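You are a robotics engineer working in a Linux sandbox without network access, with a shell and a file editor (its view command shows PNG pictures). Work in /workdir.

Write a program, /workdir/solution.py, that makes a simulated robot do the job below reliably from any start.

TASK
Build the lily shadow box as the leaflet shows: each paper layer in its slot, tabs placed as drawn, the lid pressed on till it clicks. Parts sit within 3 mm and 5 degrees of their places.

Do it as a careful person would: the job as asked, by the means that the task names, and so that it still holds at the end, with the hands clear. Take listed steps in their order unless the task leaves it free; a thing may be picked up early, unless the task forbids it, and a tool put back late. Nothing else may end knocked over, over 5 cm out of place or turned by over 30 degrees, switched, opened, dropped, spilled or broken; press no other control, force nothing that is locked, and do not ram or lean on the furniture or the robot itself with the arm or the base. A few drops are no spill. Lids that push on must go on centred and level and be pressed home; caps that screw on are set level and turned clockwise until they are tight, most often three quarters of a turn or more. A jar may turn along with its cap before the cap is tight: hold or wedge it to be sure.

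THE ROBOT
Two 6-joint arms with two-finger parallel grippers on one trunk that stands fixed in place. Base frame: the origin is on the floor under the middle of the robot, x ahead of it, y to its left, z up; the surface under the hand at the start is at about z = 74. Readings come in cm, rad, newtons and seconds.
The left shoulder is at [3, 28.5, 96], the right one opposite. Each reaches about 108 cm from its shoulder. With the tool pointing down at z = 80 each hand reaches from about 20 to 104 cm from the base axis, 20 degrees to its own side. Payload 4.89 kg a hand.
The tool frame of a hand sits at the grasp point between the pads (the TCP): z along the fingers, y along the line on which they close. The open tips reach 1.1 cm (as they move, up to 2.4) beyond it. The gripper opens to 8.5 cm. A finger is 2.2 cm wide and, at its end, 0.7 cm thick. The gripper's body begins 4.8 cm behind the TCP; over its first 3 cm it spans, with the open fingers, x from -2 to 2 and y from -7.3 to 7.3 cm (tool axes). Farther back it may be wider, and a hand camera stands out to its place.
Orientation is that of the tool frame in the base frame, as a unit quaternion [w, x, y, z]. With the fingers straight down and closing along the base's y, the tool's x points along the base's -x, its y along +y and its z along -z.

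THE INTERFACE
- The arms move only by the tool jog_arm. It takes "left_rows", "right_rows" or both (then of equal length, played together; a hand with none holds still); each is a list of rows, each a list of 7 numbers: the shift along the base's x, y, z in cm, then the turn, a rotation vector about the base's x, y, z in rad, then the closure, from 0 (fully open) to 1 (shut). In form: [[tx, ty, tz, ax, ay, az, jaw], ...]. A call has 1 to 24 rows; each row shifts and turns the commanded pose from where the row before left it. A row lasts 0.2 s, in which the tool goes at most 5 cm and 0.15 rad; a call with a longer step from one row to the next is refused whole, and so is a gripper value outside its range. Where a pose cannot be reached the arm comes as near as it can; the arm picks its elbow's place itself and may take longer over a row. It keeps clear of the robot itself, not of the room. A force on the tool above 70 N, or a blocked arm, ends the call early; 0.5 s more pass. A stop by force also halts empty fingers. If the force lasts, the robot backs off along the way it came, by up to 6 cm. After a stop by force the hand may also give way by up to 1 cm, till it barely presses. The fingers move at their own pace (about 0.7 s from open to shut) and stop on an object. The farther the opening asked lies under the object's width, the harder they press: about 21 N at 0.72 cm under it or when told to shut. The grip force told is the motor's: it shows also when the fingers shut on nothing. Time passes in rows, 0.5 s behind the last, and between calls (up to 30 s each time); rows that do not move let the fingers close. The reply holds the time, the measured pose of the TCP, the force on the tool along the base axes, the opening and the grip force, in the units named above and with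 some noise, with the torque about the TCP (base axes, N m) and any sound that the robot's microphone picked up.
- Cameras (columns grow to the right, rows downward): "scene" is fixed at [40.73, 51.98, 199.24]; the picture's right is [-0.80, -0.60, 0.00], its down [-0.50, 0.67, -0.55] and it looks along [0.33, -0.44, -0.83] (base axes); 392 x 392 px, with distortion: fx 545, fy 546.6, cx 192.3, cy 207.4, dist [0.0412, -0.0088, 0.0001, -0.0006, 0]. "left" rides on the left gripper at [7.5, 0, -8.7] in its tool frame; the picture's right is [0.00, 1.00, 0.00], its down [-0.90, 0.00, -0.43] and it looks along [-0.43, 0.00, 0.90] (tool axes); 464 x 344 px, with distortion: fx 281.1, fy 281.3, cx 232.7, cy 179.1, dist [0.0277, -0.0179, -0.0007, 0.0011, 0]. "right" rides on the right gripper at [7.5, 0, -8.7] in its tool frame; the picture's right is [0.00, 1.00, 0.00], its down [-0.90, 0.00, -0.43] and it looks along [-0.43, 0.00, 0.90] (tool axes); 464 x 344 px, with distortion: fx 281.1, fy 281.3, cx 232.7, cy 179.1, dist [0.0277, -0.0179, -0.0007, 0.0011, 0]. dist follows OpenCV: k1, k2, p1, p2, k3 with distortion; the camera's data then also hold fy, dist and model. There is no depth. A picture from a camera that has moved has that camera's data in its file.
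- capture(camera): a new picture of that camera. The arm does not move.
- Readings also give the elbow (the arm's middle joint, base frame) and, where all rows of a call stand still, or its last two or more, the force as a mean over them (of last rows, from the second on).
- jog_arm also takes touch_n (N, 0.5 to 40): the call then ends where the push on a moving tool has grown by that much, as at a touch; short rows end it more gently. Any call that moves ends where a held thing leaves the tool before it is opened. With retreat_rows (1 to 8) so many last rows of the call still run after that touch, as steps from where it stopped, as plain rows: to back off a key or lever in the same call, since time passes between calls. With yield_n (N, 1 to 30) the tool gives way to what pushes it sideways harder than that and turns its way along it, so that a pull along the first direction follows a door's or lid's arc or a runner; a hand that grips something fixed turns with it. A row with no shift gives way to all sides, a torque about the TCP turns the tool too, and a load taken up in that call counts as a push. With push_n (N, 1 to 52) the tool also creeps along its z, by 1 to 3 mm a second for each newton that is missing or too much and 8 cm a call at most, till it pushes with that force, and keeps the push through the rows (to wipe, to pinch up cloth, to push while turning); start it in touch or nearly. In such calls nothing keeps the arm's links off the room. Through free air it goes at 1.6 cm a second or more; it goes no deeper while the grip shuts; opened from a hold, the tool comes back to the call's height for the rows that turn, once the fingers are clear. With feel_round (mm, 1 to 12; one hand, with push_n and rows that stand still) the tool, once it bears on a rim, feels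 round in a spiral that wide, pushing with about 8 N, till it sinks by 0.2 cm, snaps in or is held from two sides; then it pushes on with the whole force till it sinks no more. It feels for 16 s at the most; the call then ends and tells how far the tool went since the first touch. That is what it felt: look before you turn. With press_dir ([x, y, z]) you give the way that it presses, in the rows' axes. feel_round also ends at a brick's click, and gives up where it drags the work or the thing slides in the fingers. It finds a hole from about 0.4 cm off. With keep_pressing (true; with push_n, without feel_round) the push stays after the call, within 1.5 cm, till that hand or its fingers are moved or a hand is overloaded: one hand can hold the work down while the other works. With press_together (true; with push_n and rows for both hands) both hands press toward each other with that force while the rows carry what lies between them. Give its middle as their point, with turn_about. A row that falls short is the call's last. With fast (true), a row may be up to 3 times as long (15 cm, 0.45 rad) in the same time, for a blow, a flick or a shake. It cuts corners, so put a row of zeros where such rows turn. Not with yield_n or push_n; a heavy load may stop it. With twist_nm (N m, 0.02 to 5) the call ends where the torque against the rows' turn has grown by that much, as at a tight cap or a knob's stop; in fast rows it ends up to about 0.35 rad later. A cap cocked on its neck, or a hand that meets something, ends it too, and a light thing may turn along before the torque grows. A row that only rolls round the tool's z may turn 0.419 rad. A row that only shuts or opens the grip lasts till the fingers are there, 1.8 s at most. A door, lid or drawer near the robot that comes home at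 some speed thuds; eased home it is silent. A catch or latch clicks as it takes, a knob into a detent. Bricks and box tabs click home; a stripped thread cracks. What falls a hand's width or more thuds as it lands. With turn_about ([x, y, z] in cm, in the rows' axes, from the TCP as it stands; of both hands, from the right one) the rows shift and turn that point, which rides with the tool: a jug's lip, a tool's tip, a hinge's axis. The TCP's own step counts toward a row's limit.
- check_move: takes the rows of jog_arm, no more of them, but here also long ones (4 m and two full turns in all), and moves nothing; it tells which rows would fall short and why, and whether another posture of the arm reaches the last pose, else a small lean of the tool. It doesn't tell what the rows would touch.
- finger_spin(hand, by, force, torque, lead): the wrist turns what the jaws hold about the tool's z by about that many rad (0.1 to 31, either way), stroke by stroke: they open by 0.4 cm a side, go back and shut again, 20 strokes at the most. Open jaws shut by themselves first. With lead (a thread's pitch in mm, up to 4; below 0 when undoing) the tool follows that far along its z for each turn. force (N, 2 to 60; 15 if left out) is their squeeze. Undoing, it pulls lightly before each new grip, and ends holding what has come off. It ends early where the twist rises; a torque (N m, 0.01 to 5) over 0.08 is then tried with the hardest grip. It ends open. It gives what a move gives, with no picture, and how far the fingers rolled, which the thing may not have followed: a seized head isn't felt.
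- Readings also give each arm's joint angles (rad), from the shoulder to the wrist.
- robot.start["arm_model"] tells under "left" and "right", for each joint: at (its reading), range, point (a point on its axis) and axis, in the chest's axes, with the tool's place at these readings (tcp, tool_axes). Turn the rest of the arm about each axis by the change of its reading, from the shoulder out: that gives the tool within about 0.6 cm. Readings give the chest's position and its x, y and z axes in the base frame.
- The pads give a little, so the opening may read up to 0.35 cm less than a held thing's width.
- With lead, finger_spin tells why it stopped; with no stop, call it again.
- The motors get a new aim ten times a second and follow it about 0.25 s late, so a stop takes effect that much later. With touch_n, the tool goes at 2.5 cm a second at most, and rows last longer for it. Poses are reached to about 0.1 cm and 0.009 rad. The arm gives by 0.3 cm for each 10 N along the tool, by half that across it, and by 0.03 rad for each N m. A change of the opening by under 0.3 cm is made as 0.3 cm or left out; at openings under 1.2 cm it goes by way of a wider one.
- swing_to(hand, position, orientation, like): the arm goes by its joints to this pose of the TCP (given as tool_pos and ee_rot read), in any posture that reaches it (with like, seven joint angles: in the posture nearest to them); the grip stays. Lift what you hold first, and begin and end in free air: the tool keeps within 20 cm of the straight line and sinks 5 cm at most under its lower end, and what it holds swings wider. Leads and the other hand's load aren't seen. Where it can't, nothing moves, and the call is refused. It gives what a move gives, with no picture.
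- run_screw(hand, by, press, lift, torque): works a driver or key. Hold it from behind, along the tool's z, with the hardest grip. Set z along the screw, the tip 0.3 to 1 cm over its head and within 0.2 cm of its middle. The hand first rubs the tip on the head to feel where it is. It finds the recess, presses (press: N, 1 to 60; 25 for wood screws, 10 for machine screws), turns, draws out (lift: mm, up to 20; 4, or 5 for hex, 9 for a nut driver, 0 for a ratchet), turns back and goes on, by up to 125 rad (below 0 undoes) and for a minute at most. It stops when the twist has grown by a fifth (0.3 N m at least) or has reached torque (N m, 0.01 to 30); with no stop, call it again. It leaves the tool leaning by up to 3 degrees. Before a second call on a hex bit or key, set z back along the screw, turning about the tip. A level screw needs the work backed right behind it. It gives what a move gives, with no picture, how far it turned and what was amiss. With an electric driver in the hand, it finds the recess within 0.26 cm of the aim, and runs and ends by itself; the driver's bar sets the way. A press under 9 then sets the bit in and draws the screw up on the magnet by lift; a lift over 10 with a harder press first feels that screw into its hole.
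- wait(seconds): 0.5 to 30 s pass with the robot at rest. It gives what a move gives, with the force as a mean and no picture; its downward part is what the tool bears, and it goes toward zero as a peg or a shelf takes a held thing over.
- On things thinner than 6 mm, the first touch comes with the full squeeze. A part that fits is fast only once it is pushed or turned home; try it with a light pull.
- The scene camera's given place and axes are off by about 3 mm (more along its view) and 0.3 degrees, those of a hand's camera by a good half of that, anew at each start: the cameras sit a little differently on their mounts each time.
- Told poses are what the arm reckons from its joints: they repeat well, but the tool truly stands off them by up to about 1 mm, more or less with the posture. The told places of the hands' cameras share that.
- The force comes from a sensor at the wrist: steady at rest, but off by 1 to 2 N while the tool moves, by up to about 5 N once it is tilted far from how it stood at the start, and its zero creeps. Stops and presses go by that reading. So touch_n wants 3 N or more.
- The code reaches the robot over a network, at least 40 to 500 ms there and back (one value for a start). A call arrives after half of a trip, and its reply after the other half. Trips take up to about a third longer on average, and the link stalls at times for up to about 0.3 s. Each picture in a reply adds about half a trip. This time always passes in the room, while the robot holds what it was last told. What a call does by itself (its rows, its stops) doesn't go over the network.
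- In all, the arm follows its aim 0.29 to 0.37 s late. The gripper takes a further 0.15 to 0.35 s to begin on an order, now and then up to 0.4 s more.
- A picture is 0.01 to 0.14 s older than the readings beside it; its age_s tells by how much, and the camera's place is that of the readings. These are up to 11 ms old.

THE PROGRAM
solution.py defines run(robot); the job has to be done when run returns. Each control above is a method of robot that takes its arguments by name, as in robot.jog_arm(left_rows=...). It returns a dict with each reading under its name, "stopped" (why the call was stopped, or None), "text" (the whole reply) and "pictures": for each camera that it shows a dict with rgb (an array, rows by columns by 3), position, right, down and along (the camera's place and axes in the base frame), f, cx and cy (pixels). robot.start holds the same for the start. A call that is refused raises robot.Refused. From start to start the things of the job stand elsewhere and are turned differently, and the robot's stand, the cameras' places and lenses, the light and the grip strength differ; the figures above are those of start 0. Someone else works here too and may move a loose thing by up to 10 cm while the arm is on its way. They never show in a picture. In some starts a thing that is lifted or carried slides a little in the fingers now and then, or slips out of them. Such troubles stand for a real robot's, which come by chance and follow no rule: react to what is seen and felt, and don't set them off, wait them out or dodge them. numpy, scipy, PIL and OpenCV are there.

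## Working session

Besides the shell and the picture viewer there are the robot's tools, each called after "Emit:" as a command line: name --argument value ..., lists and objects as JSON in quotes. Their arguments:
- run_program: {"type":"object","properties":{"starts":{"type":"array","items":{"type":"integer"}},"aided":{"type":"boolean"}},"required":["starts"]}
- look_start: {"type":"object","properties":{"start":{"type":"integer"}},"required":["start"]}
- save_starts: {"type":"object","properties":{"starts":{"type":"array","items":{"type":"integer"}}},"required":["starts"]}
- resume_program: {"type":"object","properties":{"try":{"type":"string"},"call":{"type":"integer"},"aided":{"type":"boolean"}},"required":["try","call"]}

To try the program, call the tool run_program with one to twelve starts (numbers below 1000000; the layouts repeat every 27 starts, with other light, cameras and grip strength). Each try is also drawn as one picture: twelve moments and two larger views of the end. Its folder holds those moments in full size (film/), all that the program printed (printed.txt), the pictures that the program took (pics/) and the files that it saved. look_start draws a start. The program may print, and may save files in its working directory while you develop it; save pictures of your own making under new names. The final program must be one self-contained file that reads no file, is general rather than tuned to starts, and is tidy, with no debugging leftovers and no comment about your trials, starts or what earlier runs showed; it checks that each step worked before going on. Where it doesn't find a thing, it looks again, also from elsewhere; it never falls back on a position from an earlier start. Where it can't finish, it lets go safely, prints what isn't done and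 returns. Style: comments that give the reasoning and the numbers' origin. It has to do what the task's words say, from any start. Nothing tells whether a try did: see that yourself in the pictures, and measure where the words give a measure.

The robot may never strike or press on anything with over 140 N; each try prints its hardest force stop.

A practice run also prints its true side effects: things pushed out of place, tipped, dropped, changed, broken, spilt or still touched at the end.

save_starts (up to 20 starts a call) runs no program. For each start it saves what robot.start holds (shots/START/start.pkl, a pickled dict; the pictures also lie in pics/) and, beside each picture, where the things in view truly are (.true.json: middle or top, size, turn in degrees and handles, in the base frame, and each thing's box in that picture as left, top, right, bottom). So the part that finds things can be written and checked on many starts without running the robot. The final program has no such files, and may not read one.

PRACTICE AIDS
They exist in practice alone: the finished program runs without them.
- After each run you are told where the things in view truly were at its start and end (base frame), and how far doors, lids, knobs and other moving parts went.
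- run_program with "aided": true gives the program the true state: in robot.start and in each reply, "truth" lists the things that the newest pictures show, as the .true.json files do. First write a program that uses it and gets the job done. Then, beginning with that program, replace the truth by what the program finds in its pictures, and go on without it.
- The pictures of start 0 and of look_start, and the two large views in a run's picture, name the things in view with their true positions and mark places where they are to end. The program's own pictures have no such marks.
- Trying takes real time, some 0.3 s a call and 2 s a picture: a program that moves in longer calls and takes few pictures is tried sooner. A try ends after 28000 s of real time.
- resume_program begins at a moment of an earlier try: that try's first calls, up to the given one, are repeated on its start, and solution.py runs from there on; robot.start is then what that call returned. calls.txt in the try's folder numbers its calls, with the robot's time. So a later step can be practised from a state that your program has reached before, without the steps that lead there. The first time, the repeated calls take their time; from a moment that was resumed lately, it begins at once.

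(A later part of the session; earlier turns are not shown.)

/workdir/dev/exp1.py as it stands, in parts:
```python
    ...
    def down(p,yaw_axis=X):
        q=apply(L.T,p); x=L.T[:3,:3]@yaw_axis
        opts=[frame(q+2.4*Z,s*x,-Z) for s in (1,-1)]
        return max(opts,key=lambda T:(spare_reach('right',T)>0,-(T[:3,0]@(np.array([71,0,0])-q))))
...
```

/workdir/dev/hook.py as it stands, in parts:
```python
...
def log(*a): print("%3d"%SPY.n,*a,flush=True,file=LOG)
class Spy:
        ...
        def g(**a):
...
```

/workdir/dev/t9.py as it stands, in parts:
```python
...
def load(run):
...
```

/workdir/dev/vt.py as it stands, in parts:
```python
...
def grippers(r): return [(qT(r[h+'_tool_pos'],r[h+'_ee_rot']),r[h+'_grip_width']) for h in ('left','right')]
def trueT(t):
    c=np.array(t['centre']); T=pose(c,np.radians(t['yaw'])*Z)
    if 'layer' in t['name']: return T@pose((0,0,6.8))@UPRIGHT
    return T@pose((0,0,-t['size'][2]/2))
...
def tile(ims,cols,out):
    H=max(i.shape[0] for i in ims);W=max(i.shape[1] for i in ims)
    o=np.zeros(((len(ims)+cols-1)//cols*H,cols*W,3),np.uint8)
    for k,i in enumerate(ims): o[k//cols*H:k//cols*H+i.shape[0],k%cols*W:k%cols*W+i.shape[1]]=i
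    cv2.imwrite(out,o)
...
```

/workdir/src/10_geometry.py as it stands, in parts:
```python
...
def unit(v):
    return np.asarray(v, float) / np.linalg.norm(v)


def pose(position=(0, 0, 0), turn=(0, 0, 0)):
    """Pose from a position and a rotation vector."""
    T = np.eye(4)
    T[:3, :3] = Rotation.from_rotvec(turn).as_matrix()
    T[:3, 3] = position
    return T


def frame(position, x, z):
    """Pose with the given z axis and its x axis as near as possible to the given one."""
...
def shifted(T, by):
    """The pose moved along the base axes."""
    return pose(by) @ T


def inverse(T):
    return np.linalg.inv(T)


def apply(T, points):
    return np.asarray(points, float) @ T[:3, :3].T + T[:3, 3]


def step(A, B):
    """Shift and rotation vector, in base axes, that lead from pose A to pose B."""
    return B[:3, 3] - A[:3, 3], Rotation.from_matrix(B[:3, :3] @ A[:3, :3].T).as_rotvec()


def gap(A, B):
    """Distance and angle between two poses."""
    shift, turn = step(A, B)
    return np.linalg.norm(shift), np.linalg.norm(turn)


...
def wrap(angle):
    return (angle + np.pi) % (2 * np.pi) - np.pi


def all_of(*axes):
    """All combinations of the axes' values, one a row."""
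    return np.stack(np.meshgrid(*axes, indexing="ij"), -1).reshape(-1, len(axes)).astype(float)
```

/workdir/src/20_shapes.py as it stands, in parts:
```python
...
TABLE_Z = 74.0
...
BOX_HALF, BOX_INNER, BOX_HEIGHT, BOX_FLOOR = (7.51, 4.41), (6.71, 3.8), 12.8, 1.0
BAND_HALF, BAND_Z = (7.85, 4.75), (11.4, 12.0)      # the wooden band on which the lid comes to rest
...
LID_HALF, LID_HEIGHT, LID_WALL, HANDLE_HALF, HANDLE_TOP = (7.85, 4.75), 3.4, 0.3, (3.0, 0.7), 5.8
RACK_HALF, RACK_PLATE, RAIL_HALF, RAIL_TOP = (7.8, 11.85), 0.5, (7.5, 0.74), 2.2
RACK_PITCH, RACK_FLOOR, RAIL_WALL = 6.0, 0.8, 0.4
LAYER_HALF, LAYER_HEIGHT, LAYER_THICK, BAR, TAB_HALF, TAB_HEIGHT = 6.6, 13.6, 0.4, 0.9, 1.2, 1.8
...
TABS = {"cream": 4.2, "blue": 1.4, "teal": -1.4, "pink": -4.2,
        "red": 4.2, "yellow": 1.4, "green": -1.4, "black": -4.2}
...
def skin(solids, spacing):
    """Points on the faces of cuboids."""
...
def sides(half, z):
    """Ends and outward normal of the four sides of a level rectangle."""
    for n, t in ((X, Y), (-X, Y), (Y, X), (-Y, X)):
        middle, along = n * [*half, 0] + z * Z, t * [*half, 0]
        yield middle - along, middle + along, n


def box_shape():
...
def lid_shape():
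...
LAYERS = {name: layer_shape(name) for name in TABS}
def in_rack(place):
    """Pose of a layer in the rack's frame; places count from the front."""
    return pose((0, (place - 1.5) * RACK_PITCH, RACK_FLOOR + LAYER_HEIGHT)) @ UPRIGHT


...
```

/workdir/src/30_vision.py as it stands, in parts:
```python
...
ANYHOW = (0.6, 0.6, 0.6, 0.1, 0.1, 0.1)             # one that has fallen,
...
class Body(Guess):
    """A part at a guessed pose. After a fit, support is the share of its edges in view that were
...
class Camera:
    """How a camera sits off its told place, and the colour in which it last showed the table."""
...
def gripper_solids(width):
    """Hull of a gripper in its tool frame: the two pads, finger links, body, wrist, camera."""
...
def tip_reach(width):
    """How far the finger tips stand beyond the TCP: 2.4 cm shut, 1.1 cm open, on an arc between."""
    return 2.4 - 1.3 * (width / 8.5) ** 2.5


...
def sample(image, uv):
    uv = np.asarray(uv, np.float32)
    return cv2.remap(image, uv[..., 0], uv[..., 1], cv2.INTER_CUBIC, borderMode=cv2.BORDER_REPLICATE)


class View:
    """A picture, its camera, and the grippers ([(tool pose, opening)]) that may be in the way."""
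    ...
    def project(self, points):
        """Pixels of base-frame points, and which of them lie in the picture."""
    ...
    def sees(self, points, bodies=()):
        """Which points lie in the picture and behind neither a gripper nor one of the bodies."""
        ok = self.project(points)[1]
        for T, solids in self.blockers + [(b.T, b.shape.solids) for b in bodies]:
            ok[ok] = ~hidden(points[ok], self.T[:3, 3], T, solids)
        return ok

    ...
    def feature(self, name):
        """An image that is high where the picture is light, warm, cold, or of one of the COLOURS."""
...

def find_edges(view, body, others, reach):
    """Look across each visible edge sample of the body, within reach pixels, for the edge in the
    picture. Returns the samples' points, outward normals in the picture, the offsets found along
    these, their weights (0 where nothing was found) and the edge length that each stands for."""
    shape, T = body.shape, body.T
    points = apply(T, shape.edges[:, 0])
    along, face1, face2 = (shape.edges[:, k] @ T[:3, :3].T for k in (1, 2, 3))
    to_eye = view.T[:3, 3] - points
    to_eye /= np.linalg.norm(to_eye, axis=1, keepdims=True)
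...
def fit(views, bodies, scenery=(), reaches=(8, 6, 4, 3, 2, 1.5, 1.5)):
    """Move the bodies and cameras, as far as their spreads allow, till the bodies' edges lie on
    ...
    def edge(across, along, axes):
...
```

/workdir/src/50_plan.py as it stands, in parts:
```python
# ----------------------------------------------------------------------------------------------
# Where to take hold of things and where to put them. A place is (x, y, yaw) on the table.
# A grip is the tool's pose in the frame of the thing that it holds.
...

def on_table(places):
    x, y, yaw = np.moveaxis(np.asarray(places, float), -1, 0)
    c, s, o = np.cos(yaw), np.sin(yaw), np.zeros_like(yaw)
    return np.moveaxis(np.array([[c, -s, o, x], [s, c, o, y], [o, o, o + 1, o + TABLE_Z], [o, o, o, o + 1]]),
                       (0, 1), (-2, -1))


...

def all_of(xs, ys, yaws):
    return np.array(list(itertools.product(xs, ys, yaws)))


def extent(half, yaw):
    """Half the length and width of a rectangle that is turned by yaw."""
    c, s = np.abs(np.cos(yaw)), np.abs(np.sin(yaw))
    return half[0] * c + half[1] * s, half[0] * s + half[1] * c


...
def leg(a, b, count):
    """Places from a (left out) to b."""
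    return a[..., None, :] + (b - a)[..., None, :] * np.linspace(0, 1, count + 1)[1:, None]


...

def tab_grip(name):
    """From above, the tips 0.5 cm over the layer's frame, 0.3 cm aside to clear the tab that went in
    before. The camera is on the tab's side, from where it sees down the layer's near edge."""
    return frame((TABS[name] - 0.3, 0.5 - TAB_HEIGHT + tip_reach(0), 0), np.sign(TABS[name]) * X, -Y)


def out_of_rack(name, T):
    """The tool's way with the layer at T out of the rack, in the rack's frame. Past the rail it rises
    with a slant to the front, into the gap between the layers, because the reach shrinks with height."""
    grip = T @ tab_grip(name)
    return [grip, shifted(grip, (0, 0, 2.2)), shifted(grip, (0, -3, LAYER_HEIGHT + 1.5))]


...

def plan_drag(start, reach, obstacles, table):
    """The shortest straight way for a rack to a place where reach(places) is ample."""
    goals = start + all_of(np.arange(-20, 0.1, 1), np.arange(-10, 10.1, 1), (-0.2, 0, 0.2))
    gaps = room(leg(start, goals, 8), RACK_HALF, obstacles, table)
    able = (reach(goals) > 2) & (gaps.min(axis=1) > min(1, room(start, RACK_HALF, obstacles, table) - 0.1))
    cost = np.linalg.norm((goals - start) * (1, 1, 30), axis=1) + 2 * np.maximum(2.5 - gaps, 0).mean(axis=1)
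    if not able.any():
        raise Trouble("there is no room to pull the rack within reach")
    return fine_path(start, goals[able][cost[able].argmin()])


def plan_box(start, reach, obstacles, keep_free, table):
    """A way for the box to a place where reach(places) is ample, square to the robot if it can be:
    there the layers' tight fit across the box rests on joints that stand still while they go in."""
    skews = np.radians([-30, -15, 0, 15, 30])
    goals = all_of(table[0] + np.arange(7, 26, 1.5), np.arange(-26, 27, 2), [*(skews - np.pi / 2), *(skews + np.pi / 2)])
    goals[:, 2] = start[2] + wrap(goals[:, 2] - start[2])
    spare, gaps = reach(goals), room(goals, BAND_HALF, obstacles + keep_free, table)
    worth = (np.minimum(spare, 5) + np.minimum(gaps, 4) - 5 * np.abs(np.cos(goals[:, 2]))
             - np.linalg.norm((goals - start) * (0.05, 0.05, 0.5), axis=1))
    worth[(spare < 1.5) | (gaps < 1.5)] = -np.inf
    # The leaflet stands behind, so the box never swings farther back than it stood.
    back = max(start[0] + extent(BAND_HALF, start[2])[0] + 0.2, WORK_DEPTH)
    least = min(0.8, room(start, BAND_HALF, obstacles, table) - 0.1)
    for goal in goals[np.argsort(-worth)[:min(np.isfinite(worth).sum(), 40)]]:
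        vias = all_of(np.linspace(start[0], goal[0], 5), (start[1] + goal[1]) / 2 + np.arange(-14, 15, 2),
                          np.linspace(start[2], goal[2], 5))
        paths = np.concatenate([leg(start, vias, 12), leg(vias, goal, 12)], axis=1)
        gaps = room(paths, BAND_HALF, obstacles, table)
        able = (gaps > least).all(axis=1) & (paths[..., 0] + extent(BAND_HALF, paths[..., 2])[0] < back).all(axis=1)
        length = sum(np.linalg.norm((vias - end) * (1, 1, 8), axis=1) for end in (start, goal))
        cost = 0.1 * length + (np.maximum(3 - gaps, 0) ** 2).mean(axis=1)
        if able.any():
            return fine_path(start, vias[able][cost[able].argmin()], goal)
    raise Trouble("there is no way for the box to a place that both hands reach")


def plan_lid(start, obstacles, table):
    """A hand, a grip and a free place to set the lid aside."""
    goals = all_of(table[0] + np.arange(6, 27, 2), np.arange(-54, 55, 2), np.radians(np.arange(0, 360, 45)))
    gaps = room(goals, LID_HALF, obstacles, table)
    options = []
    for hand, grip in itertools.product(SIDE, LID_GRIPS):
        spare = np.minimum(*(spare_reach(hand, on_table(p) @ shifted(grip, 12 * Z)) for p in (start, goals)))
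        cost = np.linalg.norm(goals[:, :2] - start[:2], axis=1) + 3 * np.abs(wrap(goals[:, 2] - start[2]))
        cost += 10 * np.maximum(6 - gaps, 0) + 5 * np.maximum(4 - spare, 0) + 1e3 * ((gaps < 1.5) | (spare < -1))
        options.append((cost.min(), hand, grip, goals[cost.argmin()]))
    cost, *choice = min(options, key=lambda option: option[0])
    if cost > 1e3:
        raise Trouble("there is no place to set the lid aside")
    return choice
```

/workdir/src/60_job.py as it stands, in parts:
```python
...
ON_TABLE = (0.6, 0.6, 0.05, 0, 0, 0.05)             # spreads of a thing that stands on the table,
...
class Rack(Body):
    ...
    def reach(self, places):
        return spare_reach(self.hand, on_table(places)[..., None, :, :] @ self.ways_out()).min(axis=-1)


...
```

```bash
cd /workdir; python3 - <<'E'
p='src/30_vision.py'; s=open(p).read()
s=s.replace('''def find_edges(view''','''def search_space(shape, views, middle, half, scenery, count=6, cell=0.5):
    """Poses for a part that may lie anyhow within +-half of a point. Each cell of that space is
    rated by how many of the views that see it show the part's colour there; the marks are then
    moved through the cells from many random beginnings. Returns the best as [(score, pose)]."""
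    axes = [np.arange(m - h, m + h, cell) for m, h in zip(middle, half)] + [TABLE_Z + np.arange(-0.8, 29, cell)]
    cells, size = all_of(*axes), np.array([len(axis) for axis in axes])
    marks, colours, weights = map(np.array, zip(*shape.marks))
    ratings = {colour: np.zeros(len(cells), np.float32) for colour in dict.fromkeys(colours)}
    looks = [(uv.astype(np.float32).reshape(size[0], -1, 2), inside) for uv, inside in (v.project(cells) for v in views)]
    for colour, rating in ratings.items():
        shows = np.array([sample(v.feature(colour), uv).ravel() * inside for v, (uv, inside) in zip(views, looks)])
        some = (shows.sum(axis=0) > 0.25 * np.sum([inside for _, inside in looks], axis=0)) & (cells[:, 2] > TABLE_Z - 0.5)
        seen = np.array([v.sees(cells[some], scenery) for v in views])
        rating[some] = ((shows[:, some] * seen).sum(axis=0) / np.maximum(seen.sum(axis=0) + 0.5, 2.5)) ** 2
    first = np.array([list(ratings).index(colour) for colour in colours]) * len(cells)
    own = marks[weights > 0]
    centre, rng = own.mean(axis=0), np.random.default_rng(0)
    corners = np.concatenate([all_of(*np.transpose(solid)) for solid in shape.solids]) - centre

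    def rate(turns, places, blur):
        """Scores of these poses of the marks' centre, after lifting them out of the table."""
        places[:, 2] = np.maximum(places[:, 2], TABLE_Z - (turns[:, 2] @ corners.T).min(axis=1))
        spots = (marks - centre) @ turns.transpose(0, 2, 1) + places[:, None]
        index = np.clip(np.rint((spots - cells[0]) / cell).astype(int), 0, size - 1)
        return blurred[blur][first + index @ (size[1] * size[2], size[2], 1)] @ weights

    def climb(turns, places, blur, stride):
        scores = rate(turns, places, blur)
        for stride in np.geomspace(stride, stride / 4, 80):
            new = (Rotation.from_rotvec(rng.normal(0, stride / 8, places.shape)).as_matrix() @ turns,
                   places + rng.normal(0, stride, places.shape))
            new_scores = rate(*new, blur)
            better = new_scores > scores
            turns[better], places[better], scores[better] = new[0][better], new[1][better], new_scores[better]
        return turns, places, scores

    def best(turns, places, scores, count, apart):
        chosen = []
        for k in np.argsort(-scores):
            if len(chosen) < count and all(np.linalg.norm(places[k] - places[j]) + 7 * np.abs(turns[k] - turns[j]).max()
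                                           > apart for j in chosen):
                chosen.append(k)
        return turns[chosen], places[chosen], scores[chosen]

    blurred = {blur: np.concatenate([gaussian_filter(r.reshape(size), blur / cell).ravel() for r in ratings.values()])
               for blur in (0.6, 0.2)}
    odds = ratings[colours[0]].astype(float) ** 2 + 1e-12
    turns = Rotation.from_quat(rng.normal(size=(20000, 4))).as_matrix()
    places = cells[rng.choice(len(cells), len(turns), p=odds / odds.sum())]
    places -= np.einsum("nij,nj->ni", turns, rng.choice(own, len(turns)) - centre)
    keep = np.argsort(-rate(turns, places, 0.6))[:600]
    turns, places, _ = best(*climb(turns[keep], places[keep], 0.6, 0.9), 16, 3)
    # A part that fits one way nearly fits when turned over or by a quarter, so try all those.
    quarters = Rotation.create_group("O").as_matrix()
    turns, places = (turns[:, None] @ quarters).reshape(-1, 3, 3), places.repeat(len(quarters), axis=0)
    found = best(*climb(turns, places, 0.2, 0.35), count, 2)
    return [(score, frame(place - R @ centre, R[:, 0], R[:, 2])) for R, place, score in zip(*found)]


def find_edges(view''')
open(p,'w').write(s)
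E
cat > dev/t20.py <<'E'
exec(open('dev/vt.py').read())
def scenery_of(truth,skip):
    out=[]
    for t in truth.values():
        n=t['name']
        if n.startswith(skip) and skip!='shadow box' or n==skip: continue
        if n=='shadow box': out.append(Body(box_shape(),trueT(t)))
        elif n=='shadow box lid' : out.append(Body(lid_shape(),trueT(t)))
        elif 'layer' in n and t['tilt']<6: out.append(Body(LAYERS[n.split()[0]],trueT(t)))
    return out
if __name__=='__main__':
  ims=[]
  for run,name in [('013_start7','yellow'),('013_start7','black'),('013_start11','green'),('013_start19','cream'),('013_start25','yellow'),('013_start0','teal'),('013_start25','black')]:
    S=pickle.load(open('runs/'+run+'/shots.pkl','rb'))
    n=[int(l.split()[0]) for l in open('runs/'+run+'/log.txt') if 'SLIPPED '+name in l][0]
    cams={'left':Camera(),'right':Camera()}
    for s in S[:4]: View(s,cams[s['cam']],[])
    S=[s for s in S if s['call']>n and s['tag'].startswith('overview')][:4]
    V=[View(s,cams[s['cam']],grippers(s['read'])) for s in S]
    tr={t['name']:t for s in S for t in s['truth']}; t=tr[name+' paper layer']; sc=scenery_of(tr,name)
    t0=time.time(); F=search_space(LAYERS[name],V,np.add(t['centre'][:2],(3,-4)),(24,24),sc); t1=time.time()
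    print(run,name,t['centre'],t['tilt'],'%.1fs'%(t1-t0)); B=[]
    for score,T in F:
        b=Body(LAYERS[name],T,ANYHOW,T@pose(LAYERS[name].middle)); fit(V,[b],sc); B.append((score+b.support,b))
        print('   %.2f sup %.2f seen %.0f'%(score,b.support,b.seen),b.middle-t['centre'],np.degrees(np.arccos(b.T[2,1])).round())
    print('   fit %.1fs'%(time.time()-t1))
E
python3 dev/t20.py
```

```text
013_start7 yellow [81.3, -10.2, 74.2] 90 1.0s
   0.50 sup 0.93 seen 717 [-0.019 -0.198 -0.05 ] 90.0
   0.49 sup 0.89 seen 732 [ 0.844 -1.771 -0.044] 90.0
   0.49 sup 0.88 seen 725 [ 0.845 -1.771 -0.046] 90.0
   0.31 sup 0.72 seen 522 [-0.284 -0.52   0.087] 92.0
   0.31 sup 0.96 seen 723 [-0.03  -0.192 -0.024] 90.0
   0.28 sup 0.55 seen 424 [ 1.252  0.215 -0.495] 79.0
   fit 0.4s
013_start7 black [72.0, -30.9, 75.9] 105 1.1s
   0.42 sup 0.93 seen 804 [-0.05  -0.175 -0.119] 104.0
   0.38 sup 0.87 seen 721 [1.631 0.276 0.338] 76.0
   0.36 sup 0.86 seen 732 [1.62  0.291 0.377] 76.0
   0.32 sup 0.85 seen 721 [-0.059 -0.165 -0.096] 104.0
   0.30 sup 0.93 seen 804 [-0.057 -0.166 -0.103] 104.0
   0.27 sup 0.57 seen 495 [-0.21   0.496 -0.204] 104.0
   fit 0.4s
013_start11 green [70.5, 15.0, 76.4] 90 1.2s
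   0.61 sup 0.93 seen 1034 [-0.048  0.051 -0.108] 89.0
   0.52 sup 0.89 seen 1001 [ 1.42   1.092 -0.127] 92.0
   0.51 sup 0.90 seen 1011 [ 1.42   1.091 -0.126] 92.0
   0.41 sup 0.81 seen 911 [-0.119  0.014 -0.149] 90.0
   0.40 sup 0.87 seen 974 [1.368 1.066 0.027] 92.0
   0.39 sup 0.91 seen 1016 [-0.052  0.053 -0.091] 89.0
   fit 0.4s
013_start19 cream [74.3, -16.8, 76.3] 88 1.6s
   0.18 sup 0.83 seen 777 [-1.673  0.724  0.372] 92.0
   0.17 sup 0.95 seen 893 [0.037 0.158 0.437] 88.0
   0.17 sup 0.53 seen 454 [-0.365  0.677  0.166] 95.0
   0.17 sup 0.60 seen 539 [-1.048 -0.963  0.466] 98.0
   0.16 sup 0.32 seen 258 [-0.157  3.259  5.248] 35.0
   0.15 sup 0.87 seen 802 [-1.637  0.715  0.387] 92.0
   fit 0.4s
013_start25 yellow [82.7, -20.1, 77.1] 72 1.0s
   0.39 sup 0.80 seen 448 [-0.184 -0.215  0.014] 71.0
   0.34 sup 0.79 seen 428 [ 1.435 -0.32  -0.542] 109.0
   0.33 sup 0.78 seen 425 [ 1.39  -0.311 -0.527] 108.0
   0.31 sup 0.68 seen 526 [-0.679 -0.212  0.133] 74.0
   0.30 sup 0.79 seen 444 [-0.187 -0.229 -0.015] 71.0
   0.30 sup 0.62 seen 457 [ 0.195 -0.559  0.79 ] 83.0
   fit 0.4s
013_start0 teal [82.4, 8.1, 81.6] 4 1.1s
   0.39 sup 0.78 seen 590 [ 0.108 -0.204  0.519] 7.0
   0.29 sup 0.76 seen 580 [ 0.277 -0.176 -1.162] 173.0
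   0.27 sup 0.77 seen 609 [ 0.256 -0.182 -1.119] 172.0
   0.25 sup 0.73 seen 549 [ 0.042 -0.227  0.643] 7.0
   0.24 sup 0.59 seen 350 [2.185 0.841 1.461] 142.0
   0.23 sup 0.79 seen 602 [ 0.206 -0.195 -1.036] 172.0
   fit 0.4s
013_start25 black [78.0, -19.7, 81.6] 5 1.3s
   0.26 sup 0.85 seen 625 [-0.031 -0.336  0.198] 7.0
   0.19 sup 0.61 seen 450 [0.98  0.364 1.846] 76.0
   0.18 sup 0.40 seen 312 [-1.796 -0.709  7.998] 153.0
   0.18 sup 0.60 seen 436 [ 0.372 -2.047  2.764] 37.0
   0.18 sup 0.30 seen 287 [-4.47   8.029 11.409] 143.0
   0.18 sup 0.53 seen 409 [1.437 2.22  1.47 ] 66.0
   fit 0.4s
```

```bash
cd /workdir; cat > src/40_arm.py <<'E'
# ----------------------------------------------------------------------------------------------
# The arms. Link lengths are those of robot.start["arm_model"]; the two arms mirror each other.
# ----------------------------------------------------------------------------------------------
SIDE = {"left": 1.0, "right": -1.0}
ARM_BASE, UPPER_ARM, FOREARM, WRIST_ASIDE, WRIST_LINK, TOOL_LENGTH = (6.0, 42.0, 96.0), 42.5, 39.2, 13.4, 10.0, 24.2
WRIST_RADIUS = 6.5
ROLL_LIMIT = 2.95       # the last joint ends at 3.05
FULL_OPEN = 8.5
CAMERA = frame((7.5, 0, -8.7), Y, (-0.43, 0, 0.90))     # a hand's camera in its tool frame
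CLEAR_Z = 96.0          # an empty hand at this height passes 5 cm over the tabs

Posture = namedtuple("Posture", "spare roll joints")


class Trouble(Exception):
    """Something that keeps the job from going on."""


class Lost(Exception):
    """A thing has left the fingers, or it is no longer known how it lies in them."""


def posture(hand, T):
    """For tool poses, elbow up: the reach to spare (cm, below 0 if out of reach), the last joint's
    angle, and where the three joints of the wrist are."""
    side, z = SIDE[hand], T[..., :3, 2]
    wrist = T[..., :3, 3] - TOOL_LENGTH * z
    wx, wy, wz = np.moveaxis(wrist - np.multiply(ARM_BASE, (1, side, 1)), -1, 0)
    out = np.sqrt(np.maximum(wx ** 2 + wy ** 2 - WRIST_ASIDE ** 2, 1e-6))
    heading = np.arctan2(wy, wx) + side * np.arctan2(WRIST_ASIDE, out)
    c, s = np.cos(heading), np.sin(heading)
    # The wrist's link is square to the tool and lies in the arm's plane.
    pitch = np.arctan2(z[..., 0] * c + z[..., 1] * s, -z[..., 2])
    link = np.stack([np.cos(pitch) * c, np.cos(pitch) * s, np.sin(pitch)], -1)
    span = np.hypot(out - WRIST_LINK * np.cos(pitch), wz - WRIST_LINK * np.sin(pitch))
    roll = -side * np.arctan2((link * T[..., :3, 1]).sum(-1), -(link * T[..., :3, 0]).sum(-1))
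    inner = wrist - WRIST_LINK * link
    joints = np.stack([wrist, inner, inner + side * WRIST_ASIDE * np.stack([-s, c, 0 * c], -1)], -2)
    return Posture(UPPER_ARM + FOREARM - span, roll, joints)


def spare_reach(hand, T):
    """The reach to spare at tool poses; -99 where the wrist can't roll that far."""
    spare, roll, _ = posture(hand, np.asarray(T))
    return np.where(np.abs(roll) < ROLL_LIMIT, spare, -99)


def raised(hand, T, height=0):
    """The pose at that height at least, drawn toward the shoulder as far as the reach needs."""
    T = shifted(T, max(height - T[2, 3], 0) * Z)
    inward = unit([*(np.multiply(ARM_BASE, (1, SIDE[hand], 1)) - T[:3, 3])[:2], 0])
    for _ in range(80):
        if posture(hand, T).spare < 0.3:
            T = shifted(T, 0.5 * inward)
    return T


def line(hand, start, goal, shift, turn):
    """Poses along a straight line, eased at both ends. The last joint is run from its angle at the
    start to that at the goal, so the wrist never tries to roll through its stop."""
    side, rolls = SIDE[hand], [posture(hand, T).roll for T in (start, goal)]
    bare = [T @ pose(turn=side * roll * Z) for T, roll in zip((start, goal), rolls)]
    way, swing = step(*bare)
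    angle = np.linalg.norm(swing) + abs(rolls[1] - rolls[0])
    count = int(1.25 * max(np.linalg.norm(way) / shift, angle / turn)) + 1
    poses = []
    for t in np.linspace(0, 1, count + 1)[1:]:
        t = 0.5 * t + 0.5 * t * t * (3 - 2 * t)
        T = pose(turn=t * swing) @ bare[0] @ pose(turn=-side * (rolls[0] + t * (rolls[1] - rolls[0])) * Z)
        T[:3, 3] = start[:3, 3] + t * way
        poses.append(T)
    return poses


def backed(T, by):
    """The tool's pose drawn back along its fingers."""
    return T @ pose((0, 0, -by))


def lean(T):
    """Angle between a tool and straight down."""
    return np.arccos(np.clip(-T[..., 2, 2], -1, 1))


def looking(eye, target):
    """Tool pose that puts the hand's camera at eye, looking at target, with the fingers above it."""
    return frame(eye, Y, np.subtract(target, eye)) @ inverse(CAMERA)


class Arm:
    def __init__(self, rig, name):
        self.rig, self.name, self.side = rig, name, SIDE[name]
        self.camera, self.closure = Camera(), 0.0
        self.load = self.grip = None        # the part that it carries, and how it holds that

    @property
    def T(self):
        w, x, y, z = self.rig.reply[self.name + "_ee_rot"]
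        return pose(self.rig.reply[self.name + "_tool_pos"], Rotation.from_quat([x, y, z, w]).as_rotvec())

    @property
    def width(self):
        return self.rig.reply[self.name + "_grip_width"]

    @property
    def force(self):
        return np.array(self.rig.reply[self.name + "_contact_force"])

    @property
    def other(self):
        return next(arm for arm in self.rig.arms.values() if arm is not self)

    @property
    def load_pose(self):
        return self.T @ inverse(self.grip.T)

    def look(self, goal=None, height=CLEAR_Z):
        """A picture from where the hand is, or from the goal."""
        if goal is not None:
            self.travel(raised(self.name, goal), height)
        picture = self.rig.robot.capture(camera=self.name)["pictures"][self.name]
        return View(picture, self.camera, [(arm.T, arm.width) for arm in self.rig.arms.values()])

    def jog(self, rows, **options):
        """Play rows of shift and turn; returns why they were stopped, or None."""
        rows = [[*map(float, row), self.closure] for row in rows]
        for first in range(0, len(rows), 24):
            stopped = self.rig.call("jog_arm", **{self.name + "_rows": rows[first:first + 24]}, **options)["stopped"]
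            if stopped and "left the tool" in stopped and (self.load or self.other.load):
                raise Lost
            if stopped:
                return stopped
        return None

    def follow(self, poses, **options):
        """Go through the poses, one a row, and come to rest. Returns why the arm was stopped, or None."""
        poses = [self.T, *poses, poses[-1]]
        return self.jog([np.concatenate(step(a, b)) for a, b in zip(poses, poses[1:])], **options)

    def move(self, *goals, shift=4.5, turn=0.14, **options):
        """Go in straight lines through the goals, by at most `shift` cm and `turn` rad a row."""
        poses = [self.T]
        for goal in goals:
            poses += line(self.name, poses[-1], goal, shift, turn)
        return self.follow(poses[1:], **options)

    def travel(self, goal, height=CLEAR_Z, **options):
        """Up to the height, across, and down to the goal. Returns why the arm was stopped, or None."""
        over = [raised(self.name, T, height) for T in (self.T, goal) if T[2, 3] < height - 0.2]
        return self.move(*over, goal, **options)

    def park(self):
        """Out of the other arm's way and the cameras' view. A load stays over the table."""
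        goal = frame((72 if self.load else 52, 42 * self.side, 110), -X, -Z)
        if gap(self.T, goal)[0] > 1:
            self.travel(goal, 107 if self.load else CLEAR_Z)

    def set_opening(self, width):
        closure = float(np.clip(1 - width / FULL_OPEN, 0, 1))
        if closure != self.closure:
            self.closure = closure
            self.jog(np.zeros((1, 6)))
            self.jog(np.zeros((2, 6)))

    def grasp(self, part, grip):
        """Feel the way to the grip and shut on the part; if that fails, back off again."""
        back, opening, goal = self.T, FULL_OPEN * (1 - self.closure), part.T @ grip.T
        for _ in range(2):      # the force sensor's noise can pass for a touch
            if gap(self.T, goal)[0] > 0.15:
                self.move(goal, shift=1, touch_n=6)
        if gap(self.T, goal)[0] < 0.4:
            self.set_opening(0)
            if abs(self.width - grip.thickness) < 0.15 + 0.05 * grip.thickness:
                return True
            self.set_opening(opening)
        self.move(back, shift=2)
        return False

    def check_load(self):
        if self.load and self.width < 0.4 * self.grip.thickness:
            raise Lost

    def release(self, play=1.6, back=5):
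        """Open by so much, and draw the fingers off what they held."""
        self.load = self.grip = None
        self.set_opening(self.width + play)
        self.move(raised(self.name, backed(self.T, back)), shift=2)


class Rig:
    """The robot with its latest readings."""

    def __init__(self, robot):
        self.robot, self.reply = robot, robot.start
        self.arms = {name: Arm(self, name) for name in SIDE}

    def call(self, control, **arguments):
        self.reply = getattr(self.robot, control)(**arguments)
        return self.reply


E
cat > src/45_grips.py <<'E'
# ----------------------------------------------------------------------------------------------
# Ways to hold things. A grip is the tool's pose in the frame of the thing, the thickness between
# the pads, its drawback as a cost, and whether the part can be built in with it.
# ----------------------------------------------------------------------------------------------
Grip = namedtuple("Grip", "T thickness drawback working", defaults=[False])
PAD_HALF = 1.1
PLAY = 1.8              # the fingers come to a grip this much wider than its thickness
STEEPEST = 1.0          # a tool that leans more brings the wrist down among the things on the table
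RIM_RISE = BOX_HEIGHT - BOX_FLOOR       # a layer this far above home has its foot level with the rim


def edge_grips(point, along, inward, depth, thickness, drawback, tilts=(0,), working=False):
    """Grips over an edge. The tool comes in along `inward`, leaning to both sides along the edge by
    the tilts, till a corner of its pads is `depth` past the point. The camera is on either side."""
    grips = []
    for tilt, sign in itertools.product(sorted({*tilts, *np.negative(tilts)}), (1, -1)):
        z = inward * np.cos(tilt) + along * np.sin(tilt)
        tip = point + (depth - PAD_HALF * abs(np.sin(tilt))) * inward
        T = frame(tip - tip_reach(thickness) * z, sign * along, z)
        grips.append(Grip(T, thickness, drawback + 3 * abs(tilt), working))
    return grips


def tab_grips(name, depth=1.3, drawback=0, tilts=(0,)):
    """By the tab's faces, the tips 0.5 cm over the frame, 0.3 cm aside to clear the tab that went in
    before. First comes the one with the camera on the tab's side, which sees down the layer's edge."""
    along = np.sign(TABS[name]) * X
    grips = edge_grips((TABS[name] - 0.3) * X, along, -Y, depth, LAYER_THICK, drawback, tilts, working=True)
    return [grip._replace(drawback=grip.drawback + (grip.T[:3, 0] @ along < 0)) for grip in grips]


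def layer_grips(name):
    """By the tab; else by the faces round the rim or, as it lies flat, across the tab or a bar of the
    frame. That may be with the tips past the layer, on the table, or just over the thin picture."""
    grips = tab_grips(name, tilts=(0, 0.25)) + tab_grips(name, 0.8, 2)
    middle, half = (LAYER_HEIGHT + TAB_HEIGHT) / 2 * Y, (LAYER_HALF, (LAYER_HEIGHT - TAB_HEIGHT) / 2)
    bars = [(np.array([TABS[name], -0.4, 0]), Y, 2 * TAB_HALF)]
    for a, b, n in sides(half, 0):
        for spot in np.linspace(a, b, 9)[1:-1] - middle:
            grips += edge_grips(spot, unit(b - a), -n, 1.6, LAYER_THICK, 4, (0, 0.45, 0.9))
            bars.append((spot - n * BAR / 2, unit(b - a), BAR))
    for (spot, along, width), face in itertools.product(bars, (Z, -Z)):
        for depth, drawback, tilts in ((0.9, 4.5, (0, 0.3, 0.6)), (0.37, 5, (0, 0.25)), (0.13, 12, (0,))):
            grips += edge_grips(spot + face * LAYER_THICK / 2, along, -face, depth, width, drawback, tilts)
    return grips


def lid_grips():
    """By the handle from above; else by the handle in other ways, by a wall, or across the body."""
    top, (length, width) = HANDLE_TOP * Z, HANDLE_HALF
    grips = edge_grips(top, X, -Z, 1.9, 2 * width, 0, working=True) + edge_grips(top, X, -Z, 1.9, 2 * width, 4, (0.4, 0.8))
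    for side in (Y, -Y):
        grips += edge_grips(top - 0.7 * Z + width * side, Z, -side, 1.6, 2 * length, 5, (0, 0.4))
    for a, b, n in sides(LID_HALF, 0):
        for spot in np.linspace(a, b, 7)[2:-2]:
            grips += edge_grips(spot - n * LID_WALL / 2, unit(b - a), Z, 1.7, LID_WALL, 4, (0, 0.45, 0.9))
            grips += edge_grips(spot + LID_HEIGHT / 2 * Z, unit(b - a), -n, 1.7, LID_HEIGHT, 5, (0, 0.45))
    return grips


def box_grips():
    """On a long wall, across its band. Off the middle the box hangs askew, and a leaning tool, which
    adds reach, is nearer to other things."""
    thick = BAND_HALF[1] - BOX_INNER[1]
    return [grip._replace(drawback=abs(x) + 3 * grip.drawback) for x in (0, 3, -3) for sign in (1, -1)
            for grip in edge_grips(np.array([x, sign * (BOX_INNER[1] + thick / 2), np.mean(BAND_Z)]),
                                   X, -Z, 2.0, thick, 0, (0, 0.3, 0.6))]


def rack_grips():
    """On the ends of the rails, from the side so that the hand clears the layers."""
    return [grip._replace(drawback=abs(place - 1.5)) for place in range(4) for x in (6, -6)
            for grip in edge_grips(np.array([x, in_rack(place)[1, 3], RAIL_TOP]), X, -Z, 1.15, 2 * RAIL_HALF[1], 0, [0.9])
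            if grip.T[0, 2] * x < 0 < grip.T[2, 0]]


class Part(Body):
    """A layer or the lid, with the grips that its own shape leaves room for."""

    def __init__(self, name, shape, T, grips):
        super().__init__(shape, T, ON_TABLE)
        self.name, self.all_grips = name, grips

    @functools.cached_property
    def grips(self):
        points = skin(self.shape.pieces, 0.3)
        return [grip for grip in self.all_grips if distance(reaching(grip), grip.T, points) > 0]


def reaching(grip):
    """The space that a gripper sweeps as it comes to a grip and shuts, in its tool frame there."""
    solids = gripper_solids(grip.thickness + PLAY)
    solids[0, 0, 1], solids[1, 1, 1] = grip.thickness / 2 + 0.1, -grip.thickness / 2 - 0.1
    solids[:, 0, 2] -= 6
    return solids


def distances(solids, T, points):
    """How far the points are from cuboids given in the frame T, below 0 inside; those beyond 3 cm are left out."""
    low, high = np.moveaxis(np.asarray(solids, np.float32), 1, 0)
    points = apply(inverse(T), points).astype(np.float32)
    points = points[((points > low.min(axis=0) - 3) & (points < high.max(axis=0) + 3)).all(axis=1)]
    return np.max([np.maximum(low[:, k, None] - points[:, k], points[:, k] - high[:, k, None]) for k in range(3)], axis=0).min(axis=0)


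def distance(solids, T, points):
    return distances(solids, T, points).min(initial=3)


def clearance(solids, T, points):
    """Least distance from cuboids given in the frame T to the points and to the table."""
    return min(distance(solids, T, points), (np.asarray(solids) * T[2, :3]).min(axis=1).sum(axis=1).min() + T[2, 3] - TABLE_Z)


def arm_clearance(hand, solids, T, points):
    """The same for a gripper with its wrist."""
    joints = posture(hand, T).joints
    wrist = min(np.linalg.norm(points - joints[:, None], axis=2).min(), joints[:, 2].min() - TABLE_Z)
    return min(clearance(solids, T, points), wrist - WRIST_RADIUS)


@functools.cache
def gripper_skin(width):
    return skin(gripper_solids(width), 1.0)


def can_follow(first, second):
    """Whether a second hand can take its grip on a part while the first has one. Both must come
    from above, so they can't face each other."""
    return (first.T[:3, 2] @ second.T[:3, 2] > np.cos(2.1) and gap(first.T, second.T)[0] > 5
            and distance(reaching(second), second.T, apply(first.T, gripper_skin(first.thickness + PLAY))) > 1.5)


def detour(part, grip):
    """The cost of a grip after which one hand-over doesn't lead to a working grip."""
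    return 0 if grip.working or any(can_follow(grip, g) for g in part.grips if g.working) else 4


def plan_pick(part, points, failed):
    """The hand and grip to pick up a part as it lies, keeping off the points and, if it can be, away
    from the tool poses that failed."""
    options = []
    poses = part.T @ np.array([grip.T for grip in part.grips])
    for hand, side in SIDE.items():
        spares = np.min([spare_reach(hand, T) for T in (poses, backed(poses, 6), shifted(poses, 3 * Z))], axis=0)
        for grip, T, spare in zip(part.grips, poses, spares):
            if spare > 0.5 and lean(T) < STEEPEST:
                again = sum(gap(T, old)[0] < 2.5 and gap(T, old)[1] < 0.4 for old in failed)
                cost = grip.drawback + 2 * lean(T) + 0.4 * max(6 - spare, 0) - 0.02 * side * T[1, 3] + 5 * again
                options.append((cost, hand, grip, T))
    least, choice = np.inf, None
    for cost, hand, grip, T in sorted(options, key=lambda option: option[0]):
        solids = reaching(grip)
        if cost < least and clearance(solids, T, points) > -0.1:
            # The tips may just touch what the part lies on; all the rest needs room, also on its way down.
            solids[:2, 1, 2] -= 0.6
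            room = min(arm_clearance(hand, solids, U, points)
                       for U in [T, *(raised(hand, shifted(backed(T, 6), rise * Z)) for rise in (2, 5, 9, 14))])
            cost += 5 * max(1.2 - room, 0) + detour(part, grip)
            if room > 0.1 and cost < least:
                least, choice = cost, (hand, grip)
    return choice


def plan_lift(hand, part, grip, points):
    """The first shift with a part that was just gripped, chosen so that it and the rise after it
    rub least on the points: out of a slot, or from under something."""
    start = part.T @ grip.T
    ways = [Z, *part.T[:3, :3].T, *-part.T[:3, :3].T, -start[:3, 2]]
    ways += [unit([np.cos(a), np.sin(a), rise]) for a in np.arange(8) * np.pi / 4 for rise in (0.3, 1)]
    top = start[2, 3] + max(points[:, 2].max() - part.points[:, 2].min(), 6)
    solids = gripper_solids(grip.thickness)
    points = points[np.linalg.norm(points[:, :2] - part.middle[:2], axis=1) < 22]
    options = []
    for way, length in itertools.product([way for way in ways if way[2] > 0.2], (2.5, 5)):
        first = shifted(start, length * way)
        if spare_reach(hand, first) > 0.3:
            rub, poses = 0, [start, first, raised(hand, first, top)]
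            for a, b, stride in zip(poses, poses[1:], (0.35, 0.8)):
                for T in np.linspace(a, b, int(gap(a, b)[0] / stride) + 2)[1:]:
                    near = [distances(part.shape.pieces, T @ inverse(grip.T), points), distances(solids, T, points)]
                    rub += stride * np.clip(0.25 - np.concatenate(near), 0, 0.5).sum()
            options.append((rub * (1.5 - 0.5 * way[2]) + 0.2 * length * (1.1 - way[2]), first))
    return min(options, key=lambda option: option[0])[1]


def plan_hand_over(giver, points, table):
    """Where to hold out the giver's load, and the other hand's grip on it. The two tools form a V
    over the back of the work place, with each wrist on its own side."""
    part, held, taker = giver.load, giver.grip, giver.other
    turns = np.tile(np.eye(4), (3000, 1, 1))
    turns[:, :3, :3] = Rotation.from_quat(np.random.default_rng(0).normal(size=(len(turns), 4))).as_matrix()
    places = np.concatenate([shifted(turns @ pose(-part.shape.middle), (x, 0, 101)) for x in table[0] + np.array([13, 20])])

    def cost(arm, poses):
        spare, roll, joints = posture(arm.name, poses)
        able = (spare > 2) & (np.abs(roll) < 2.7) & (lean(poses) < 1.15) & (arm.side * joints[:, 0, 1] > 12)
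        return np.where(able, 2 * lean(poses) ** 2 + 0.3 * np.maximum(6 - spare, 0) - 0.1 * poses[:, 0, 3], np.inf)

    costs = cost(giver, places @ held.T)
    places, costs = places[np.isfinite(costs)], costs[np.isfinite(costs)]
    grips = [g for g in part.grips if (g.working or g.drawback < 5.5 and g.thickness < BAR) and can_follow(held, g)]
    options = []
    for grip in grips:
        total = costs + np.maximum(*(cost(taker, backed(places @ grip.T, by)) for by in (0, 12)))
        total += grip.drawback + 2 * detour(part, grip)
        options += [(total[k], places[k], grip) for k in np.argsort(total)[:5] if np.isfinite(total[k])]
    for _, T, grip in sorted(options, key=lambda option: option[0]):
        if all(arm_clearance(arm.name, reaching(g), T @ g.T, points) > 2 for arm, g in ((giver, held), (taker, grip))):
            return T, grip
    raise Lost


E
python3 - <<'E'
p='/workdir/src/50_plan.py'; s=open(p).read()
a=s.index('# Where to take hold'); b=s.index('def on_table')
s=s[:a]+'''# Room on the table. A place is (x, y, yaw).
# ----------------------------------------------------------------------------------------------
'''+s[b:]
a=s.index('def all_of'); b=s.index('def extent'); s=s[:a]+s[b:]
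a=s.index('def tab_grip'); b=s.index('def plan_drag')
s=s[:a]+'''def out_of_rack(name, T, slant):
    """The tool's way with the layer at T out of the rack, in the rack's frame. The reach shrinks with
    height, so past the rail the way may slant to the front, by half the gap between the layers at most."""
    grip = T @ tab_grips(name)[0].T
    return [grip, shifted(grip, (0, 0, 2.2)), shifted(grip, (0, -slant * RACK_PITCH / 2, LAYER_HEIGHT + 1.5))]


def plan_slide(hands, grips, path, points):
    """The hand and grip that can follow the path farthest, and for how many of its places."""
    options = []
    for hand, grip in itertools.product(hands, grips):
        poses = on_table(path) @ grip.T
        spare, roll, _ = posture(hand, poses)
        able = (spare > 0.7) & (np.abs(np.unwrap(roll)) < ROLL_LIMIT)
        count = np.append(able, False).argmin()
        if count > 1 and spare_reach(hand, backed(poses[0], 6)) > 0 and grip.T[2, 0] > -0.01:   # camera on top
            options.append((-count, grip.drawback - min(spare[:count].min(), 4), hand, grip))
    for count, _, hand, grip in sorted(options, key=lambda option: option[:2]):
        poses, solids = on_table(path[:-count]) @ grip.T, reaching(grip)[2:]
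        if min(arm_clearance(hand, solids, T, points) for T in [*poses[::4], poses[-1]]) > 0.6:
            return hand, grip, -count
    raise Trouble("no hand can get hold of the box or a rack")


'''+s[b:]
a=s.index('def plan_box'); b=s.index('    # The leaflet stands')
s=s[:a]+'''def plan_box(start, reach, obstacles, table):
    """A way for the box to a place where reach(places) is ample. That is as far from the table's edge
    as may be, and square to the robot: there the layers' tight fit across the box rests on joints
    that stand still while they go in."""
    skews = np.radians([-30, -15, 0, 15, 30])
    goals = all_of(table[0] + np.arange(7, 26), np.arange(-26, 27, 2), [*(skews - np.pi / 2), *(skews + np.pi / 2)])
    goals[:, 2] = start[2] + wrap(goals[:, 2] - start[2])
    spare, gaps = reach(goals), room(goals, BAND_HALF, obstacles, table)
    worth = (np.minimum(spare, 3) + np.minimum(gaps, 4) + 0.2 * goals[:, 0] - 5 * np.abs(np.cos(goals[:, 2]))
             - np.linalg.norm((goals - start) * (0.05, 0.05, 0.5), axis=1))
    worth[(spare < 2) | (gaps < 1.5)] = -np.inf
'''+s[b:]
a=s.index('def plan_lid')
s=s[:a]+'''def plan_set_down(hand, grip, start, half, standing, zones, table):
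    """A free place for a part that the hand holds, away from the zones and the table's edges, and
    if it can be with nothing standing in the way there."""
    goals = all_of(table[0] + np.arange(6, 29, 2), np.arange(-54, 55, 2), np.radians(np.arange(0, 360, 30)))
    goals[:, 2] = start[2] + wrap(goals[:, 2] - start[2])
    gaps = room(goals, half, standing + zones, table)
    spare = spare_reach(hand, on_table(goals) @ shifted(grip, 3 * Z))
    blocked = room(leg(start, goals, 10), half, standing, (0, -99, 99)).min(axis=1) < 1.5
    cost = np.linalg.norm((goals - start) * (1, 1, 3), axis=1) + 20 * blocked
    cost += 10 * np.maximum(5 - gaps, 0) + 5 * np.maximum(4 - spare, 0) + 1e3 * ((gaps < 1.5) | (spare < 0.5))
    return goals[cost.argmin()]


'''
open(p,'w').write(s)
E
```

```text
(no output)
```

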